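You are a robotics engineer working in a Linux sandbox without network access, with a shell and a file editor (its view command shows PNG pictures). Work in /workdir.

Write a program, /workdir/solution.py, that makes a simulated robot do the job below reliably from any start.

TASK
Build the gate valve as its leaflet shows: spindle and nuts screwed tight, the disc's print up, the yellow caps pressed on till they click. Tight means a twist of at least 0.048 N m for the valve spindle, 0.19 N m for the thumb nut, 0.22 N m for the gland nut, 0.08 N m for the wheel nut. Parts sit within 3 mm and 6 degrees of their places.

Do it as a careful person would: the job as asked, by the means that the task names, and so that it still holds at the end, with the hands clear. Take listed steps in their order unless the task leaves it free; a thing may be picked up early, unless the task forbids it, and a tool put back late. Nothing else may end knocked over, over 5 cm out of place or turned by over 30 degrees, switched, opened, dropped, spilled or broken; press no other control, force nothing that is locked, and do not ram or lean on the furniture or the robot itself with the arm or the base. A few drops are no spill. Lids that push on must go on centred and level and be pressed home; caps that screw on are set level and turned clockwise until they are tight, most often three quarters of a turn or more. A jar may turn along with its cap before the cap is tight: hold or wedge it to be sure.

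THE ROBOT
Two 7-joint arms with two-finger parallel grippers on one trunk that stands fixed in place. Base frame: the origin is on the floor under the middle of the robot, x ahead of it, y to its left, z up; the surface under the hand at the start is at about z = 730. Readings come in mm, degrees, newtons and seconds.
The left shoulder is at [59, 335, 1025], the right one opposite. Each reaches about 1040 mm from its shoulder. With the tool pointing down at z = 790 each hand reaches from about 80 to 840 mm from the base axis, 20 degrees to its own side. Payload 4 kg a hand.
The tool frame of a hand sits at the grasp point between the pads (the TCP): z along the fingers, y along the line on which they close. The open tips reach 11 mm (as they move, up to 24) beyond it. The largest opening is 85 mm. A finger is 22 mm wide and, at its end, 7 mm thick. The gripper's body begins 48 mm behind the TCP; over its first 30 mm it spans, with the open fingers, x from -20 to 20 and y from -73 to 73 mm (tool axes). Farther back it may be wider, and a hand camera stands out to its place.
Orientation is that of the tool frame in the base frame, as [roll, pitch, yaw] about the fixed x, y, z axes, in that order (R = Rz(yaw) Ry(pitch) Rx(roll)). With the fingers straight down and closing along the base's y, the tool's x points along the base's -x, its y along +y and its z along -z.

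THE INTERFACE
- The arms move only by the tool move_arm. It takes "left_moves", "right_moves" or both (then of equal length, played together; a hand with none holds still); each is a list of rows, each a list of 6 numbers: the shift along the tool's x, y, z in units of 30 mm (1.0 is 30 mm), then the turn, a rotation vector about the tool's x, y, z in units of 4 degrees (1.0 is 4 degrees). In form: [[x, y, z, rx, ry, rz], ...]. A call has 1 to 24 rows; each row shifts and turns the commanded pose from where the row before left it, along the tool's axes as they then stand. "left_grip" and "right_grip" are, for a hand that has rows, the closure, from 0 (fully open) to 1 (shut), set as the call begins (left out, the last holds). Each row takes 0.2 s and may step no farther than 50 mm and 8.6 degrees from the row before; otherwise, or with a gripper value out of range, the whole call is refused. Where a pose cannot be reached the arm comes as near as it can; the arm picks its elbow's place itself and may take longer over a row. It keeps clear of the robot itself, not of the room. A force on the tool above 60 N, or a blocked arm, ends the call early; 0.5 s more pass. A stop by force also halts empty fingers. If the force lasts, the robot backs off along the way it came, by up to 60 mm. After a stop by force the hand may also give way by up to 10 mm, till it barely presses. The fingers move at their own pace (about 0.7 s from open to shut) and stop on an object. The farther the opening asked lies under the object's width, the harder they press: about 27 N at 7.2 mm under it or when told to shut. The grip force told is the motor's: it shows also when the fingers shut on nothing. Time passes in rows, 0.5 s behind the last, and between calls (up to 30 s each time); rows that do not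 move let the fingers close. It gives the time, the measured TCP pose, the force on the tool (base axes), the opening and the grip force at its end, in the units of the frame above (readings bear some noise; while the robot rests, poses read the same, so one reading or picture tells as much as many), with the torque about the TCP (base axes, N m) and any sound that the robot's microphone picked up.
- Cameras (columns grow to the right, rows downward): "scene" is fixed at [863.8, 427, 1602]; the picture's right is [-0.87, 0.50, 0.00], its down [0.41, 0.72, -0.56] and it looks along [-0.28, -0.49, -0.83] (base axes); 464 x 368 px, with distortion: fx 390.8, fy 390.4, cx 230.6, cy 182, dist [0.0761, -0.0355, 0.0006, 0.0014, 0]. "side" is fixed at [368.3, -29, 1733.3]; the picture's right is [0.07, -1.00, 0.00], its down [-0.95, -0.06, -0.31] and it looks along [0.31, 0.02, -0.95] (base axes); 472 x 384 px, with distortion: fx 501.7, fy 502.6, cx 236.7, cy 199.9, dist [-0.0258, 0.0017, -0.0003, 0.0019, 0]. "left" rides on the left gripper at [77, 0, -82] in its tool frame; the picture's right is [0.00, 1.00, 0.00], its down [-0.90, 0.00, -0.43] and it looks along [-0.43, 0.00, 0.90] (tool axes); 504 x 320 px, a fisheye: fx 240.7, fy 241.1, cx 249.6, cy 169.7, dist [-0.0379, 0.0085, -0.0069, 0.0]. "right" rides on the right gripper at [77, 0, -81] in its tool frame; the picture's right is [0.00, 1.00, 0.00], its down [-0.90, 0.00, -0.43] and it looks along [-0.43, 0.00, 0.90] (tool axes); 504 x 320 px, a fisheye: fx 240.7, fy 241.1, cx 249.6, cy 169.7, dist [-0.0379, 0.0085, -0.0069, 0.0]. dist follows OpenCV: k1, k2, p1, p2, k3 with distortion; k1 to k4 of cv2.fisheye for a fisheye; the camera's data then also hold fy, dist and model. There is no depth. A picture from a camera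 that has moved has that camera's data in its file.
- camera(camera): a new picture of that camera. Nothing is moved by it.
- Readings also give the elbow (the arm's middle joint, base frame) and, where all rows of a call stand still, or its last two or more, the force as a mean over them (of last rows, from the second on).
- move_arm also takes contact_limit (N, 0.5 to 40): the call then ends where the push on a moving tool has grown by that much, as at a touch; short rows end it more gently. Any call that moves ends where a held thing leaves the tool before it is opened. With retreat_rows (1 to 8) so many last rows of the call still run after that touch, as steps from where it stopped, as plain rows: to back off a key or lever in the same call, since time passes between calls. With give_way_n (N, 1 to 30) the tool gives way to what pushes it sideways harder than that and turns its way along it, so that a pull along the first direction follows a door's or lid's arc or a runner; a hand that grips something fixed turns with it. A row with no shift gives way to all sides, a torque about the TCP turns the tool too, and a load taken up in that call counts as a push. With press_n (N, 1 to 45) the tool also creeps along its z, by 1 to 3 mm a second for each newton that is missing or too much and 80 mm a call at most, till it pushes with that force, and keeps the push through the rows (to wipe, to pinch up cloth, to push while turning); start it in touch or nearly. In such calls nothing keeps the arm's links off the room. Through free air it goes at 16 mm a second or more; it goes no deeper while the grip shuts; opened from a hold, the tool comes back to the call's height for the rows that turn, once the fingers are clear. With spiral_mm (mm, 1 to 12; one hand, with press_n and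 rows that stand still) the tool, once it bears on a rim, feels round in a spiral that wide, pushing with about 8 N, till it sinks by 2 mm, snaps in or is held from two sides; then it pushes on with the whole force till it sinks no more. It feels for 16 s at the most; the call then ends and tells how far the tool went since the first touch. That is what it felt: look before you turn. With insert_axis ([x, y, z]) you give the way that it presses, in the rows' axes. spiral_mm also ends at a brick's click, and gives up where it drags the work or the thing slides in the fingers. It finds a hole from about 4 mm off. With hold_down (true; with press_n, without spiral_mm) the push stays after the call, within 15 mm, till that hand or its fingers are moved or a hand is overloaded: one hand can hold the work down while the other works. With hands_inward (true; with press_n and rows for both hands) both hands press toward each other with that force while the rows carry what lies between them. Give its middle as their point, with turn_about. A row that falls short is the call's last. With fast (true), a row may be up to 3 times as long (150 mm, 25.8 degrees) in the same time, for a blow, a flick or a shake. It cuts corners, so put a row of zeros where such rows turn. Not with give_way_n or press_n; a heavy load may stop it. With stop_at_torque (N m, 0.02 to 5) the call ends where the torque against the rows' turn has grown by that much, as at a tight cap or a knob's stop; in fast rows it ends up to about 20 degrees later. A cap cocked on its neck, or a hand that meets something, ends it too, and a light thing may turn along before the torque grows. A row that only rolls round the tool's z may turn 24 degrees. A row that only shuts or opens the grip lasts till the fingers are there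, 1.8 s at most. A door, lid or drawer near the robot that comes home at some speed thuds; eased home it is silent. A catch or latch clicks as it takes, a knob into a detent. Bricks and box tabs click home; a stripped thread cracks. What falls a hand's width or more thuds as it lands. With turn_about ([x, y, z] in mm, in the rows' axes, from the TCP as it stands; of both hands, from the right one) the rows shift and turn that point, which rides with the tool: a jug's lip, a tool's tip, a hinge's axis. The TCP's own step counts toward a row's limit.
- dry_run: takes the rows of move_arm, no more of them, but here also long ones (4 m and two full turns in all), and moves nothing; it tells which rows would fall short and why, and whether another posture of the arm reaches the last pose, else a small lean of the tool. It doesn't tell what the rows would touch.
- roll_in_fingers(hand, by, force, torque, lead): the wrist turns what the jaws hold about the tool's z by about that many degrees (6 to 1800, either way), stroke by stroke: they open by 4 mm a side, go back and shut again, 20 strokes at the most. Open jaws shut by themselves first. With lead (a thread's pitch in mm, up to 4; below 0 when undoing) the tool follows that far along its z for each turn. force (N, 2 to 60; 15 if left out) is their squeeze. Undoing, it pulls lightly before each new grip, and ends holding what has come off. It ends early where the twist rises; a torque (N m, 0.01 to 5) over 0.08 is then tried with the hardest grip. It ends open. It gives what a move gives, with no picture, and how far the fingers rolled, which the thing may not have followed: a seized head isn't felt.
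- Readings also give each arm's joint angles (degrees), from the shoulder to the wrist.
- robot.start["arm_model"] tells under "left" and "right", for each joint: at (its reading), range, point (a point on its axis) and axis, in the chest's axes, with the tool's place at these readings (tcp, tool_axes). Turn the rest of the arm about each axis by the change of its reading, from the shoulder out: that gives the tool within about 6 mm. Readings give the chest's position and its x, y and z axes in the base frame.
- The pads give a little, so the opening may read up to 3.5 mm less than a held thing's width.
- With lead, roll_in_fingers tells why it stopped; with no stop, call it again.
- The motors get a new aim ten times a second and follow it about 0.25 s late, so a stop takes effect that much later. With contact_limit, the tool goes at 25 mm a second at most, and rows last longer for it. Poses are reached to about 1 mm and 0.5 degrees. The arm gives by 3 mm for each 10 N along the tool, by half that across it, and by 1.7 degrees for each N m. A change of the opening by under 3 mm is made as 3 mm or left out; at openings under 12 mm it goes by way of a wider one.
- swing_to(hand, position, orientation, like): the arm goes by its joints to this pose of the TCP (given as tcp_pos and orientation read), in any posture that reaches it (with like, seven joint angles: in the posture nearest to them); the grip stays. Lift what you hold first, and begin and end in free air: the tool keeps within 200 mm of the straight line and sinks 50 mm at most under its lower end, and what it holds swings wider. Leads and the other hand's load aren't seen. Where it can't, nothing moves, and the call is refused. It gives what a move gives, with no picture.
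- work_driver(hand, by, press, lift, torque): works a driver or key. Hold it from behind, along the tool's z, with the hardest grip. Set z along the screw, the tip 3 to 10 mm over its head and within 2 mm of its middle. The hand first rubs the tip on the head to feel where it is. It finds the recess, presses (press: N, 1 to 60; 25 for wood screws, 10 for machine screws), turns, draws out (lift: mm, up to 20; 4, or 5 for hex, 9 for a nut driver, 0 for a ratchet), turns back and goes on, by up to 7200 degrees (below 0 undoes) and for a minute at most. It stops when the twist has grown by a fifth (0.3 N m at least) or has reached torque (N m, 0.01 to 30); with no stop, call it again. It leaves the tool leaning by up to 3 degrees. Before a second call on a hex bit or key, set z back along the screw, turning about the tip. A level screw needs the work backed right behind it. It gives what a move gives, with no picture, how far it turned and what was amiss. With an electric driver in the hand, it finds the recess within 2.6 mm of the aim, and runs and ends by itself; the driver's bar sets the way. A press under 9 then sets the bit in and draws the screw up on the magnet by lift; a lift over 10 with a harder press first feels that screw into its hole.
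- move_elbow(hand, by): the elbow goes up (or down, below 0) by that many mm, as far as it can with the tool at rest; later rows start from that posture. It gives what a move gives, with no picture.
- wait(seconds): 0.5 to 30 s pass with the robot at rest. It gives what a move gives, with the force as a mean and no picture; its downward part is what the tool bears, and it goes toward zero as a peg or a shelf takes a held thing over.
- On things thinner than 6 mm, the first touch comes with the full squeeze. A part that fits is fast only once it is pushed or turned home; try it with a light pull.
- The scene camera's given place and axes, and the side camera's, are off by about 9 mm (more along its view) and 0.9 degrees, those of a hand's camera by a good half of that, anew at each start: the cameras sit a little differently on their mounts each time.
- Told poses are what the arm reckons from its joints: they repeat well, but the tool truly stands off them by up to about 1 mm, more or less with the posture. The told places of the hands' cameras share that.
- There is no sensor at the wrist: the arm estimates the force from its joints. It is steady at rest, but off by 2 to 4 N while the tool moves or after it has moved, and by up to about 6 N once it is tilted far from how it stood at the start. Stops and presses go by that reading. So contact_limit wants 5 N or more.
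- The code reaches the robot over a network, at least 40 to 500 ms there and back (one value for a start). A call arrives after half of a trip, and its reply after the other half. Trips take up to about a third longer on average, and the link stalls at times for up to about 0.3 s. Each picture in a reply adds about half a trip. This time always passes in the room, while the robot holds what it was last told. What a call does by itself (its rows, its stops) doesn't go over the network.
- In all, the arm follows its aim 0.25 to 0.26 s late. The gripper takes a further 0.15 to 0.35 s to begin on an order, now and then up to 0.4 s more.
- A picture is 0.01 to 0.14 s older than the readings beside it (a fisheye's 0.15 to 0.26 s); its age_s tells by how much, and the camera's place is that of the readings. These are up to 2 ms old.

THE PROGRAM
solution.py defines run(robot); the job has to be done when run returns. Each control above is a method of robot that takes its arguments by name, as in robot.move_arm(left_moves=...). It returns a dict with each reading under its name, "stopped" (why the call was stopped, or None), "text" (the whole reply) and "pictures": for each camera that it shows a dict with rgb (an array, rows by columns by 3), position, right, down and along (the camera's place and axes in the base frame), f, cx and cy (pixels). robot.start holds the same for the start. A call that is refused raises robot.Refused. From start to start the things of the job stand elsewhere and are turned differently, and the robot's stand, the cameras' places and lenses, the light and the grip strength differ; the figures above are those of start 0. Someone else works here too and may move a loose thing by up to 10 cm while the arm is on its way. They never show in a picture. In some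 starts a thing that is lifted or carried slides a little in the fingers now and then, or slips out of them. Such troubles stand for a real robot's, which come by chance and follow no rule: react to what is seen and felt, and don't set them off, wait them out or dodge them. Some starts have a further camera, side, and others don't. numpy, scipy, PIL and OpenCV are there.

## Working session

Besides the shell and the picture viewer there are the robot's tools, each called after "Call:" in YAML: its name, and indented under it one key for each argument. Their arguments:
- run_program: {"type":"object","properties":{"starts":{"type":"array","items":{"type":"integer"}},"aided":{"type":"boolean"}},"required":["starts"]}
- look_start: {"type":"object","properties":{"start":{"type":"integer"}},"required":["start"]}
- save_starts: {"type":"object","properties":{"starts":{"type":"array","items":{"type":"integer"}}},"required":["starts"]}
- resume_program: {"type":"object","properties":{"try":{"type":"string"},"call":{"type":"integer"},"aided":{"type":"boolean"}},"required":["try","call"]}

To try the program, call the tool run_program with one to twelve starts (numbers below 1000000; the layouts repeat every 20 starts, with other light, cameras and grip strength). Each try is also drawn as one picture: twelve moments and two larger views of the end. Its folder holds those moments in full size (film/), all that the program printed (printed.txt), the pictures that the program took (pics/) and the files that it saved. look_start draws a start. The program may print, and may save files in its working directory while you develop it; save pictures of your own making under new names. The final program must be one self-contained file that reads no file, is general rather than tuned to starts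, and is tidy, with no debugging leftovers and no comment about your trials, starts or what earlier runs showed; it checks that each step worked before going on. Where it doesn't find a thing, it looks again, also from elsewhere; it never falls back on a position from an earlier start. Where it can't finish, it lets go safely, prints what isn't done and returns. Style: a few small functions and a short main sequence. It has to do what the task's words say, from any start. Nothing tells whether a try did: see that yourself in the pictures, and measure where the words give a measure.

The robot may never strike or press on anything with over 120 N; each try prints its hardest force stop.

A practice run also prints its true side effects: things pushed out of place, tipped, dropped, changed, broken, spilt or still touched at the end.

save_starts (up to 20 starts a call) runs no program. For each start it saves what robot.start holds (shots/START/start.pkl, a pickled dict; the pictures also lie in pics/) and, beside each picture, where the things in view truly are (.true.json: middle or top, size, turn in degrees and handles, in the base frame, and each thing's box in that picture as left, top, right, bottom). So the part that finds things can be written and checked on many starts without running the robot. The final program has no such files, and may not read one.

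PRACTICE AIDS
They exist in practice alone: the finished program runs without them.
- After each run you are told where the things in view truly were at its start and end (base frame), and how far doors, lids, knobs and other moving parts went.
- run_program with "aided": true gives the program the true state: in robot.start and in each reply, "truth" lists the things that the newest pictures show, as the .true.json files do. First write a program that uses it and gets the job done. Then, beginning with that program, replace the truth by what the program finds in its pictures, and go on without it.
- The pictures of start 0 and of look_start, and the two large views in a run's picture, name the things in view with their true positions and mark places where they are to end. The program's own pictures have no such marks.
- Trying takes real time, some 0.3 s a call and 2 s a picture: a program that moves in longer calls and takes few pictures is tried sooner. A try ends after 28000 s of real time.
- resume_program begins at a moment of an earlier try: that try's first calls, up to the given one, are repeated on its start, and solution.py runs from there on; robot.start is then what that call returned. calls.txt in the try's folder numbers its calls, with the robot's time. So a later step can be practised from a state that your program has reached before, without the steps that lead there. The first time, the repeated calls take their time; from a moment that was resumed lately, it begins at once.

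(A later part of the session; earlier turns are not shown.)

```bash
cd /workdir; wc -l src/*.py; cat src/a_geom.py src/b_parts.py src/c_vision.py
```

```text
   88 src/a_geom.py
   54 src/b_parts.py
  161 src/c_vision.py
  161 src/d_arm.py
   89 src/e_find.py
  177 src/f_skills.py
  220 src/g_steps.py
  950 total
"""Builds the gate valve of the leaflet.

The hand cameras find every part by fitting its edges, and are calibrated on the same edges at the start.
The valve stands beyond the reach of an upright hand, so the hands lean forward by just so much that each
camera looks straight down on what its fingers hold. Units: mm, degrees, newtons. A pose is (x, y, z, yaw).
"""
from contextlib import suppress
from dataclasses import dataclass
from itertools import islice

import cv2
import numpy as np
from scipy.optimize import least_squares
from scipy.spatial.transform import Rotation

TABLE, PLATE_TOP, TRAY_TOP = 730.0, 738.0, 748.0
STUD_TOP, NECK_TOP, SPINDLE_TOP = 846.0, 875.5, 924.0
STUD_Y = 54.0                                 # from the spindle to either stud
LEAN = 38.0                                   # of the tool, from the vertical
UP = np.array([0.0, 0.0, 1.0])


class Trouble(Exception):
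    """A step that could not be done."""


class Slipped(Trouble):
    """A part has left the fingers."""


# ---------------------------------------------------------------- shapes

def rz(angle):
    return Rotation.from_euler('z', angle, degrees=True).as_matrix()


def wrap(angle, period, middle=0.0):
    return (angle - middle + period / 2) % period - period / 2 + middle


def attitude(heading, lean=LEAN):
    """The tool's axes when it leans toward this heading, with the camera on top."""
    return rz(heading) @ Rotation.from_euler('y', -lean, degrees=True).as_matrix() @ np.diag([1.0, -1, -1])


def arc(radius, z, y=0.0, start=0.0, end=360.0, count=None):
    """Outlines are rows of a point and the edge's direction there."""
    count = count or int(np.clip(3 * radius, 16, 40))
    a = np.radians(start + (np.arange(count) + 0.5) / count * (end - start))
    return np.c_[radius * np.cos(a), y + radius * np.sin(a), np.full(count, z), -np.sin(a), np.cos(a), np.zeros(count)]


def line(p, q, count):
    p, q = np.array(p, float), np.array(q, float)
    along = np.linspace(0.12, 0.88, count)[:, None]
    return np.c_[p + (q - p) * along, np.tile((q - p) / np.linalg.norm(q - p), (count, 1))]


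def polygon(corners, z, count):
    return np.vstack([line((*p, z), (*q, z), count) for p, q in zip(corners, corners[1:] + corners[:1])])


def rectangle(half_x, half_y, z, count):
    return polygon([(half_x, half_y), (-half_x, half_y), (-half_x, -half_y), (half_x, -half_y)], z, count)


def placed(outline, pose):
    turn = rz(pose[3])
    return np.c_[outline[:, :3] @ turn.T + pose[:3], outline[:, 3:] @ turn.T]


def lozenge(z, hole=None, waist=29.1, end=15.0, stud=STUD_Y):
    """The outline that flange, gasket and bonnet share."""
    a = np.arccos((waist - end) / stud)
    half = [arc(end, z, stud, 90 - np.degrees(a), 90 + np.degrees(a), 10)]
    for side in (1, -1):
        out = np.array([side * np.sin(a), np.cos(a), 0])
        half.append(line(out * waist + [0, 0, z], out * end + [0, stud, z], 10))
    if hole:
        half.append(arc(hole, z, stud, count=12))
    half = np.vstack(half)
    return np.vstack([half, placed(half, (0, 0, 0, 180))])


def ring(outer, inner, z):
    return np.vstack([arc(outer, z), arc(inner, z)])


# ---------------------------------------------------------------- the kit

@dataclass(eq=False)
class Part:
    """Heights count from the part's foot."""
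    name: str
    outline: np.ndarray                       # its edges as seen from above
    width: float                              # between the pads
    height: float
    grip: float                               # the height at which it is held
    slot: tuple = None                        # its place on its tray: x, y and the height of its foot
    swing: float = 0.0                        # half the turn after which its outline repeats; 0 if that is round
    keyed: bool = False                       # whether its yaw on the valve matters
    pose: np.ndarray = None                   # where it was last seen
    fell_at: np.ndarray = None                # where it last left the fingers


def wheel_outline():
    sixth = np.vstack([line((25.2, -11, 4.5), (25.2, 11, 4.5), 8),
                       line((2.1, 9, 4.5), (2.1, 17, 4.5), 3), line((-2.1, 9, 4.5), (-2.1, 17, 4.5), 3)])
    return np.vstack([placed(sixth, (0, 0, 0, yaw)) for yaw in range(0, 360, 60)])


BODY = np.vstack([lozenge(76, waist=29.4, end=15.3, stud=54.4), rectangle(20.5, 10, 76, 6), rectangle(50.2, 130.8, 5, 14)])
WEDGE, NECK, GLAND = ring(9.1, 6, 74), ring(12.5, 9.6, 65), ring(11.2, 5.3, 13)
GASKET, FLANGE = np.vstack([lozenge(3, 4.4), arc(20.4, 3)]), lozenge(9.5, 4.4)
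WASHER, THUMB_NUT = ring(8.8, 4.5, 2), ring(12.2, 4.1, 14)
GLAND_NUT, WHEEL, DISC = ring(16.4, 6, 21), wheel_outline(), ring(13.8, 3.4, 2)
CAP = np.vstack([arc(7.5, 12), arc(4.1, 15)])
VALVE_HULL = np.vstack([rectangle(22, 130, 55, 16), lozenge(90), rectangle(12, 66, 124, 8), arc(29, 194)])
TRAY_RIMS = {'left': rectangle(124.7, 84.7, 0, 18), 'right': rectangle(109.7, 79.7, 0, 18)}


def make_kit():
    """The parts of each side."""
    left = [
        Part('wedge', WEDGE, 18.5, 74, 66, (81.5, 55, -0.5), keyed=True),
        Part('spindle', np.vstack([arc(9, 28), arc(1.9, 118)]), 10, 118, 84, (85, -5, 0), keyed=True),
        Part('gasket', GASKET, 58, 3, 1.5, (-75, 0, 9), 90, True),
        Part('thrust washer', ring(10.9, 5.6, 3), 21.5, 3, 1.5, (85, -58, 8)),
        *[Part(f'packing ring {k}', ring(9, 5.8, 6), 18, 6, 3.5, (8, y, 6)) for k, y in ((1, -54), (2, 0), (3, 54))],
        Part('bonnet', np.vstack([FLANGE, NECK]), 25.5, 65, 58, None, 90, True)]
    right = [
        *[Part(f'washer {k}', WASHER, 18, 2, 1.2, (x, 54, 8)) for k, x in ((1, 30), (2, 85))],
        *[Part(f'thumb nut {k}', THUMB_NUT, 25, 14, 9, (x, 0, 0)) for k, x in ((1, 30), (2, 85))],
        *[Part(f'cap {k}', CAP, 15, 15, 9, (x, -54, 0)) for k, x in ((1, 30), (2, 85))],
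        Part('gland', GLAND, 23, 13, 12, (-25, 54, 0)),
        Part('gland nut', GLAND_NUT, 34, 21, 14, (-80, 30, 0)),
        Part('disc', DISC, 28, 2, 1.2, (-25, 0, 8)),
        Part('wheel nut', arc(9.7, 12), 20, 12, 9, (-25, -54, 0)),
        Part('handwheel', WHEEL, 52, 9, 7.4, None, 30, True)]
    return {'left': left, 'right': right}


# ---------------------------------------------------------------- seeing

class View:
    """A hand camera's picture. `mount` is the camera's error on its mount: a shift and a rotation vector."""

    def __init__(self, picture, camera_in_tool, opening, mount):
        self.lens = picture
        self.rgb = picture['rgb'].astype(np.float32)
        self.told = np.array(picture['position'], float), np.array([picture[k] for k in ('right', 'down', 'along')])
        self.tool_axes = self.told[1].T @ camera_in_tool[1]
        self.tcp = self.told[0] - self.tool_axes @ camera_in_tool[0]
        self.remount(mount)
        self.clear = self.clear_of_fingers(opening)

    def remount(self, mount):
        position, axes = self.told
        self.position = position + mount[:3] @ axes
        self.axes = Rotation.from_rotvec(mount[3:], degrees=True).as_matrix().T @ axes

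    def project(self, points):
        p = (points - self.position) @ self.axes.T
        r = np.maximum(np.hypot(p[:, 0], p[:, 1]), 1e-9)
        angle, lens = np.minimum(np.arctan2(r, p[:, 2]), 1.4), self.lens
        scale = angle * np.polyval([*lens['dist'][::-1], 1], angle ** 2) / r
        return np.c_[lens['f'] * p[:, 0] * scale + lens['cx'], lens['fy'] * p[:, 1] * scale + lens['cy']]

    def clear_of_fingers(self, opening):
        """The mask of the pixels that show the room."""
        mask = np.zeros(self.rgb.shape[:2], np.uint8)
        cv2.circle(mask, (int(self.lens['cx']), int(self.lens['cy'])), int(self.lens['f']), 1, -1)
        y, tip = opening / 2, finger_tip(opening)
        pad = [(y, tip), (y + 7.5, tip), (y, tip - 38), (y + 14, tip - 38)]
        links = [(y, tip - 38), (y + 16, tip - 30), (y + 36, tip - 48), (70, -65), (70, -90), (0, -90), (0, -45)]
        for side in (1, -1):
            for section, half in ((pad, 11.0), (links, 15.0)):
                corners = np.array([(x, side * b, c) for b, c in section for x in (half, -half)])
                pixels = self.project(corners @ self.tool_axes.T + self.tcp)
                cv2.fillConvexPoly(mask, cv2.convexHull(pixels.round().astype(np.int32)), 0)
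        return cv2.erode(mask, np.ones((5, 5)), borderValue=0)

    def sample(self, pixels, image=None):
        pixels = pixels.astype(np.float32)
        if image is None:
            return cv2.remap(self.rgb, pixels[..., 0], pixels[..., 1], cv2.INTER_CUBIC)
        return cv2.remap(image, pixels[..., 0], pixels[..., 1], cv2.INTER_NEAREST)

    def edges(self, outline, reach):
        """For each outline point the picture's edge within reach: pixel, normal, distance, weight, in sight."""
        at = self.project(outline[:, :3])
        along = self.project(outline[:, :3] + 0.1 * outline[:, 3:]) - at
        along /= np.linalg.norm(along, axis=1, keepdims=True) + 1e-12
        normal = along[:, ::-1] * [1, -1]
        steps = np.arange(-reach - 1.0, reach + 1.01, 0.25)
        rays = at[:, None] + normal[:, None] * steps[:, None]
        profile = sum(self.sample(rays + k * along[:, None]) for k in (-0.8, 0, 0.8)) / 3
        slope, steps = np.linalg.norm(profile[:, 6:] - profile[:, :-6], axis=2), steps[3:-3]
        peak = (slope[:, 1:-1] >= slope[:, :-2]) & (slope[:, 1:-1] > slope[:, 2:])
        best = (peak * slope[:, 1:-1] * np.exp(-(steps[1:-1] / reach) ** 2)).argmax(1)
        rows = np.arange(len(at))
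        before, top, after = (slope[rows, best + k] for k in range(3))
        distance = steps[best + 1] + 0.125 * (before - after) / np.minimum(before - 2 * top + after, -1e-6)
        in_sight = self.sample(at[None], self.clear)[0] > 0
        weight = np.minimum(top / 50, 1) * (top > 12) * peak[rows, best] * in_sight
        distance = np.where(weight > 0, distance, 0)
        return at + normal * distance[:, None], normal, distance, weight, in_sight

    def support(self, outline, least=None):
        """The share of the outline that the picture bears out; 0 if little of it is in sight."""
        _, _, distance, weight, in_sight = self.edges(outline, 2.0)
        return ((weight > 0) & (abs(distance) < 0.9)).sum() / max(in_sight.sum(), least or len(outline) / 2)

    def strength(self, outline):
        """Like the support, but faint and displaced edges count for less."""
        _, _, distance, weight, in_sight = self.edges(outline, 2.0)
        return (weight * np.exp(-(distance / 0.6) ** 2)).sum() / max(in_sight.sum(), len(outline) / 2)

    def plan(self, centre, cells, step, z):
        """The pixels of a square grid on the level z."""
        x, y = np.meshgrid(*[c + step * np.arange(-cells, cells + 1) for c in centre[:2]], indexing='ij')
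        return self.project(np.c_[x.ravel(), y.ravel(), np.full(x.size, z)]).reshape(*x.shape, 2)

    def edge_field(self, centre, cells, step, z):
        """Edge directions on the level z, seen from above, as complex numbers of the doubled angle."""
        pixels = self.plan(centre, cells, step, z)
        plan = self.sample(pixels)
        field = ((cv2.Sobel(plan, -1, 0, 1) + 1j * cv2.Sobel(plan, -1, 1, 0)) ** 2).sum(2)
        field *= self.sample(pixels, self.clear) / (abs(field) + 70.0 ** 2)
        return cv2.GaussianBlur(field.real, (0, 0), 0.9) + 1j * cv2.GaussianBlur(field.imag, (0, 0), 0.9)


def finger_tip(opening):
    return np.sqrt(57.5 ** 2 - (opening / 2 - 5.7) ** 2) - 33


def adjust(scene, start, reaches):
    """Moves the parameters till the (view, outline) pairs of scene(parameters) lie on the pictures' edges."""
    def misses(x):
        return np.concatenate([((view.project(outline[:, :3]) - pixel) * normal).sum(1) * weight
                               for (view, outline), (pixel, normal, _, weight, _) in zip(scene(x), found)]
                              + [0.03 * (x - start)])
    start = np.array(start, float)
    x = start
    for reach in reaches:
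        found = [view.edges(outline, reach) for view, outline in scene(x)]
        x = x + least_squares(lambda d: misses(x + d), 0 * x, loss='cauchy', f_scale=max(0.3, reach / 6), max_nfev=6).x
    return x


def fit(views, outline, pose, free='xyw', reaches=(4, 2.5, 1.5)):
    """Refines a pose in x, y, z or yaw (w). Gives it with its support."""
    chosen = np.eye(4)[['xyzw'.index(k) for k in free]]
    change = adjust(lambda d: [(v, placed(outline, pose + d @ chosen)) for v in views], np.zeros(len(free)), reaches)
    pose = pose + change @ chosen
    return pose, np.mean([v.support(placed(outline, pose)) for v in views])


def candidates(view, outline, pose, reach, swing, count):
    """Likely poses within reach and swing of this one, each with its support."""
    pose = np.array(pose, float)
    step = 1.2 * np.linalg.norm(view.position - pose[:3] - outline[:, 2].mean() * UP) / view.lens['f']
    size = np.hypot(outline[:, 0], outline[:, 1]).max()
    span, margin = int(reach / step) + 1, int(size / step) + 2
    levels = (outline[:, 2] / 4).round()
    fields = {k: view.edge_field(pose, span + margin, step, pose[2] + outline[levels == k, 2].mean())
              for k in set(levels)}
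    yaws = pose[3] + np.linspace(-swing, swing, 2 * int(np.ceil(np.radians(swing) * size / step / 2)) + 1)
    scores = np.zeros((len(yaws), 2 * span + 1, 2 * span + 1), np.float32)
    for score, yaw in zip(scores, yaws):
        for level, (x, y, _, tx, ty, _) in zip(levels, placed(outline, (0, 0, 0, yaw))):
            i, j = margin + round(x / step), margin + round(y / step)
            score -= (fields[level][i:i + 2 * span + 1, j:j + 2 * span + 1] * complex(tx, -ty) ** 2).real
    results = []
    for _ in range(count):
        k, i, j = np.unravel_index(scores.argmax(), scores.shape)
        guess = np.array([pose[0] + (i - span) * step, pose[1] + (j - span) * step, pose[2], yaws[k]])
        results.append(fit([view], outline, guess, 'xyw' if swing else 'xy', (3, 2, 1.5)))
        scores[:, max(i - 3, 0):i + 4, max(j - 3, 0):j + 4] = -np.inf
    return results


def search(view, outline, pose, reach, swing=0.0):
    """The best of them that has stayed within reach."""
    return max(((found, support * (abs(found - pose) < np.array([reach, reach, 0, swing]) + 2).all())
                for found, support in candidates(view, outline, pose, reach, swing, 3)), key=lambda result: result[1])


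def bright_spot(view, near, radius, reach, step=0.2):
    """The flat, bright end of a chamfered rod within reach of a point, and its contrast all round."""
    cells = int((reach + radius + 1) / step)
    grey = view.sample(view.plan(near, cells, step, near[2])).mean(2)

    def around(r):
        shifts = (arc(r, 0, count=12)[:, :2] / step).round().astype(int)
        return np.array([np.roll(grey, -shift, (0, 1)) for shift in shifts])
    contrast = np.sort(around(radius - 0.7) - around(radius + 0.7), axis=0)[:6].mean(0)
    offsets = step * (np.indices(grey.shape) - cells)
    contrast = cv2.GaussianBlur(contrast, (0, 0), 1.0) * (np.hypot(*offsets) < reach)
    i, j = np.unravel_index(contrast.argmax(), grey.shape)
    return np.r_[near[:2] + offsets[:, i, j], near[2]], contrast[i, j]
```

```bash
cd /workdir; cat src/d_arm.py src/e_find.py
```

```text
# ---------------------------------------------------------------- moving

POSTURE = [30, 35, 10, 90, 0, 20, 0]          # joint angles with the elbow up and the wrist unwound
STILL = [[0.0] * 6]
CRUISE = 985.0                                # a height well over the finished valve
CORNER = 6.7                                  # how far the pads' lowest corner is under the pinch point


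def pinch_at(width):
    """The point between the pads, in the tool frame, that holds a part."""
    return np.array([-6.0, 0.0, finger_tip(width) - 4.6])


class Arm:
    """One arm, steered by a point of its tool, with its camera and what it has measured in its own readings."""

    def __init__(self, robot, side, parts):
        self.robot, self.side, self.sign = robot, side, 1 if side == 'left' else -1
        self.read(robot.start)
        self.aim = self.tcp, self.axes
        self.point, self.lean, self.parked = pinch_at(20), LEAN, False
        self.load, self.taken_at = None, 0.0        # the part in the fingers, and the heading at which it was taken
        self.parts, self.tray, self.posts, self.valve = parts, None, [], None
        self.mount, self.camera_places = np.zeros(6), []
        self.note_camera(robot.start['pictures'][side])

    def read(self, reply):
        self.reply = reply
        self.tcp, self.opening = np.array(reply[self.side + '_tcp_pos']), reply[self.side + '_gripper_width']
        self.axes = Rotation.from_euler('xyz', reply[self.side + '_orientation'], degrees=True).as_matrix()

    @property
    def at(self):
        return self.tcp + self.axes @ self.point

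    @property
    def heading(self):
        return np.degrees(np.arctan2(self.axes[0, 1], -self.axes[1, 1]))

    def on_valve(self, y, z):
        return np.r_[(self.valve[:3] + rz(self.valve[3]) @ [0, y, 0])[:2], z, self.valve[3]]

    def rows_to(self, goal, axes=None, pace=45.0, turn_pace=8.4):
        """The rows that take the point straight to the goal, at so many mm and degrees a row."""
        tcp, begin = self.aim
        start, goal = tcp + begin @ self.point, np.array(goal[:3], float)
        turn = np.zeros(3) if axes is None else Rotation.from_matrix(begin.T @ axes).as_rotvec(degrees=True)
        count = int(np.ceil(max(np.linalg.norm(goal - start) / pace, np.linalg.norm(turn) / turn_pace, 1)))
        rows = []
        for share in np.arange(1, count + 1) / count:
            axes = begin @ Rotation.from_rotvec(turn * share, degrees=True).as_matrix()
            tcp = start + (goal - start) * share - axes @ self.point
            rows.append([*((tcp - self.aim[0]) @ self.aim[1] / 30).tolist(), *(turn / count / 4).tolist()])
            self.aim = tcp, axes
        return rows

    def play(self, rows, opening=None, **how):
        """Plays rows. Tells if a touch ended them."""
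        if opening is not None:
            how[self.side + '_grip'] = float(np.clip(1 - opening / 85, 0, 1))
        self.parked, self.heard = False, ''
        for first in range(0, len(rows), 24):
            self.read(self.robot.move_arm(**{self.side + '_moves': rows[first:first + 24]}, **how))
            self.heard += self.reply['text'].partition('heard:')[2]
            if self.reply['stopped']:
                way = self.aim[1] @ rows[-1][:3]
                if 'contact_limit' in how and way.any():        # the aim stays on the rows' line
                    self.aim = self.aim[0] + way * (way @ (self.tcp - self.aim[0])) / (way @ way), self.aim[1]
                else:
                    self.settle(1.0)
                break
        self.check(may_stop='contact_limit' in how)
        return bool(self.reply['stopped'])

    def settle(self, trust=0.4):
        """Moves the reckoned aim toward the measured pose."""
        tcp, axes = self.aim
        trust = 1.0 if np.linalg.norm(self.tcp - tcp) > 2.5 else trust
        off = Rotation.from_matrix(self.axes @ axes.T).as_rotvec()
        self.aim = tcp + trust * (self.tcp - tcp), Rotation.from_rotvec(trust * off).as_matrix() @ axes

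    def check(self, may_stop=False):
        if self.load and self.opening < 2:
            lost, self.load = self.load, None
            lost.fell_at = self.at
            raise Slipped(f'the {lost.name} slipped out of the fingers')
        if self.reply['stopped'] and not may_stop:
            raise Trouble(f'the {self.side} arm was stopped')

    def move(self, goal, heading=None, pace=45.0, **how):
        return self.play(self.rows_to(goal, None if heading is None else attitude(heading, self.lean), pace), **how)

    def trim(self, goal, heading=None):
        """Takes out the error that a free move to this goal has left."""
        self.settle(0.6)
        self.move(goal, heading)

    def grip(self, opening):
        if opening > self.opening:
            self.load, self.lean = None, LEAN
        self.play(STILL, opening)

    def lower(self, goal, pace=2.0, contact=9):
        """Goes down to the goal, or till something holds the hand up. Gives the height reached."""
        before = np.inf
        while self.move(goal, pace=pace, contact_limit=contact) and self.at[2] < before - 1:
            before, pace = self.at[2], min(pace, 2.0)
        return self.at[2]

    def swing(self, goal, axes):
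        """Goes through free air by the joints, which keeps the wrist from winding up."""
        tcp = np.array(goal, float) - axes @ self.point
        angles = Rotation.from_matrix(axes).as_euler('xyz', degrees=True)
        try:
            self.read(self.robot.swing_to(hand=self.side, position=tcp.tolist(), orientation=angles.tolist(), like=POSTURE))
        except self.robot.Refused:
            self.play(self.rows_to(goal, axes))
            return
        self.aim = (self.tcp, self.axes) if self.reply['stopped'] else (tcp, axes)
        self.check()

    def cross(self, goal, axes, height):
        rows = self.rows_to([*self.at[:2], height]) if self.at[2] < height - 10 else []
        self.play(rows + self.rows_to([*goal[:2], height], axes))
        self.settle()

    def travel(self, goal, heading, opening=None):
        """Goes up, across over everything, and down to the goal."""
        self.cross(goal, attitude(heading, self.lean), CRUISE)
        self.swing([*goal[:2], CRUISE], attitude(heading, self.lean))
        self.play(self.rows_to(goal) + STILL, opening)
        self.settle()

    def park(self):
        if not self.parked:
            self.travel([520, self.sign * 340, CRUISE], 0)
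            self.parked = True

    def note_camera(self, picture):
        """Keeps the median of the camera's told place in the tool frame: its position and its axes."""
        told = [picture['position'] - self.tcp] + [picture[k] for k in ('right', 'down', 'along')]
        self.camera_places.append(np.array(told) @ self.axes)
        place = np.median(self.camera_places, axis=0)
        self.camera_in_tool = place[0], place[1:]

    def look(self):
        picture = self.robot.camera(camera=self.side)['pictures'][self.side]
        self.note_camera(picture)
        return View(picture, self.camera_in_tool, self.opening, self.mount)

    def look_at(self, target, height, heading, lean):
        """A picture with the fingers at that height and the target clear of them."""
        axes = attitude(heading, lean)
        position, camera_axes = self.camera_in_tool
        sight, lens = axes @ (camera_axes[2] - 0.15 * camera_axes[1]), axes @ (position - self.point)
        goal = np.array(target[:3]) - lens + sight * (height + lens[2] - target[2]) / sight[2]
        self.cross(goal, axes, max(height, SPINDLE_TOP + 21))
        self.play(self.rows_to(goal) + STILL)
        return self.look()


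# ---------------------------------------------------------------- finding things

def tray_outline(arm):
    low = [placed(p.outline, (*p.slot, 0)) for p in arm.parts if p.slot and p.height < 30]
    return np.vstack([TRAY_RIMS[arm.side], *low])


def calibrate(arm, views, tray, valve):
    """Fits the camera's error on its mount, the tray and the valve to all views at once. Tells if they agree."""
    rim = tray_outline(arm)

    def poses(x):
        return tray + [x[6], x[7], 0, x[8]], valve + [x[9], x[10], 0, x[11]]

    def scene(x):
        both = np.vstack([placed(outline, pose) for outline, pose in zip((rim, BODY), poses(x))])
        for view in views:
            view.remount(x[:6])
        return [(view, both) for view in views]

    best = adjust(scene, np.r_[arm.mount, np.zeros(6)], (12, 8, 5, 3, 2, 1.5, 1.5))
    if min(view.support(outline, least=40) for view, outline in scene(best)) < 0.5:
        return False
    arm.mount, (arm.tray, arm.valve) = best[:6], poses(best)
    return True


def survey(arm):
    """Finds this side's tray and the valve."""
    side = arm.sign
    arm.grip(50)
    for shift in (0, 40, -40):
        middle = (660 + shift, side * 265, TRAY_TOP, 0)
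        views = [arm.look_at(middle, 980, shift / 2, 30)]
        tray = search(views[0], tray_outline(arm), middle, 150, 60)[0]
        views += [arm.look_at(tray, 895, side * 55, 25), arm.look_at(tray, 895, -side * 75, 35)]
        views.append(arm.look_at((740 + shift / 2, -20, TABLE + 40), 895, -side * 80, 45))
        views.append(arm.look_at((740 + shift / 2, -20, TABLE + 40), 895, side * 15, 30))
        valve = search(views[-1], BODY, (740, -20, TABLE, 0), 80, 15)[0]
        if calibrate(arm, views, tray, valve):
            break
    else:
        raise Trouble(f'the {arm.side} camera did not find its tray and the valve')
    for part in arm.parts:
        if part.slot:
            part.pose = arm.tray + [*rz(arm.tray[3]) @ part.slot, 0]
            arm.posts += [part.pose] * (part.slot[2] > 0)


def floor_under(arm, pose):
    """The height of what a loose part stands on there. None where the hand cannot get at it."""
    on_tray, on_valve = (abs((pose - base)[:3] @ rz(base[3]))[:2] for base in (arm.tray, arm.valve))
    if (on_tray < TRAY_RIMS[arm.side][:, :2].max(0)).all():
        return TRAY_TOP
    if (on_valve < BODY[:, :2].max(0)).all():
        return PLATE_TOP if on_valve[0] > 25 else None
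    return TABLE if 450 < pose[0] < 860 and -220 < arm.sign * pose[1] < 560 else None


def likely_places(arm, part):
    """Yields where a part may be: its last place, then what looks like it where it fell and all over this side."""
    spots = [place[:2] for place in (part.fell_at, part.pose) if place is not None]
    spots += [(600, arm.sign * 75 - 20), arm.tray[:2], (810, arm.sign * 130 - 20), (620, arm.sign * 400), (620, -arm.sign * 90)]
    taken = arm.posts + [p.pose for p in arm.parts if p is not part and p.pose is not None]
    if part.pose is not None:
        yield part.pose
    found = []
    for k, (x, y) in enumerate(spots):
        near_valve = np.hypot(x - arm.valve[0], y - arm.valve[1]) < 110
        arm.grip(60)
        view = arm.look_at((x, y, TABLE), 945 if near_valve else 885, arm.sign * (10 if k % 2 else -20), 25)
        found += [(view.strength(placed(part.outline, pose)), pose) for z in (TABLE, PLATE_TOP, TRAY_TOP)
                  for pose, _ in candidates(view, part.outline, (x, y, z, 0), 140, part.swing, 15)
                  if floor_under(arm, pose) == z]
        for strength, pose in sorted(found, key=lambda result: -result[0]):
            if strength > (0.52 if k + 1 < len(spots) else 0.4) and all(np.hypot(*(pose - p)[:2]) > 10 for p in taken):
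                taken.append(pose)
                yield pose


def square_yaw(view, pose):
    """Of the handwheel's three like yaws, the one along which the sides of its square hole lie."""
    def redder_at_sides(yaw):
        points = placed(arc(4.6, 9, start=-22.5, end=337.5, count=8), [*pose[:3], yaw])
        red, green, _ = view.sample(view.project(points[:, :3])[None])[0].T
        return (red - green)[::2].mean() - (red - green)[1::2].mean()
    return max(pose[3] + np.array([0, 60, 120]), key=redder_at_sides)
```

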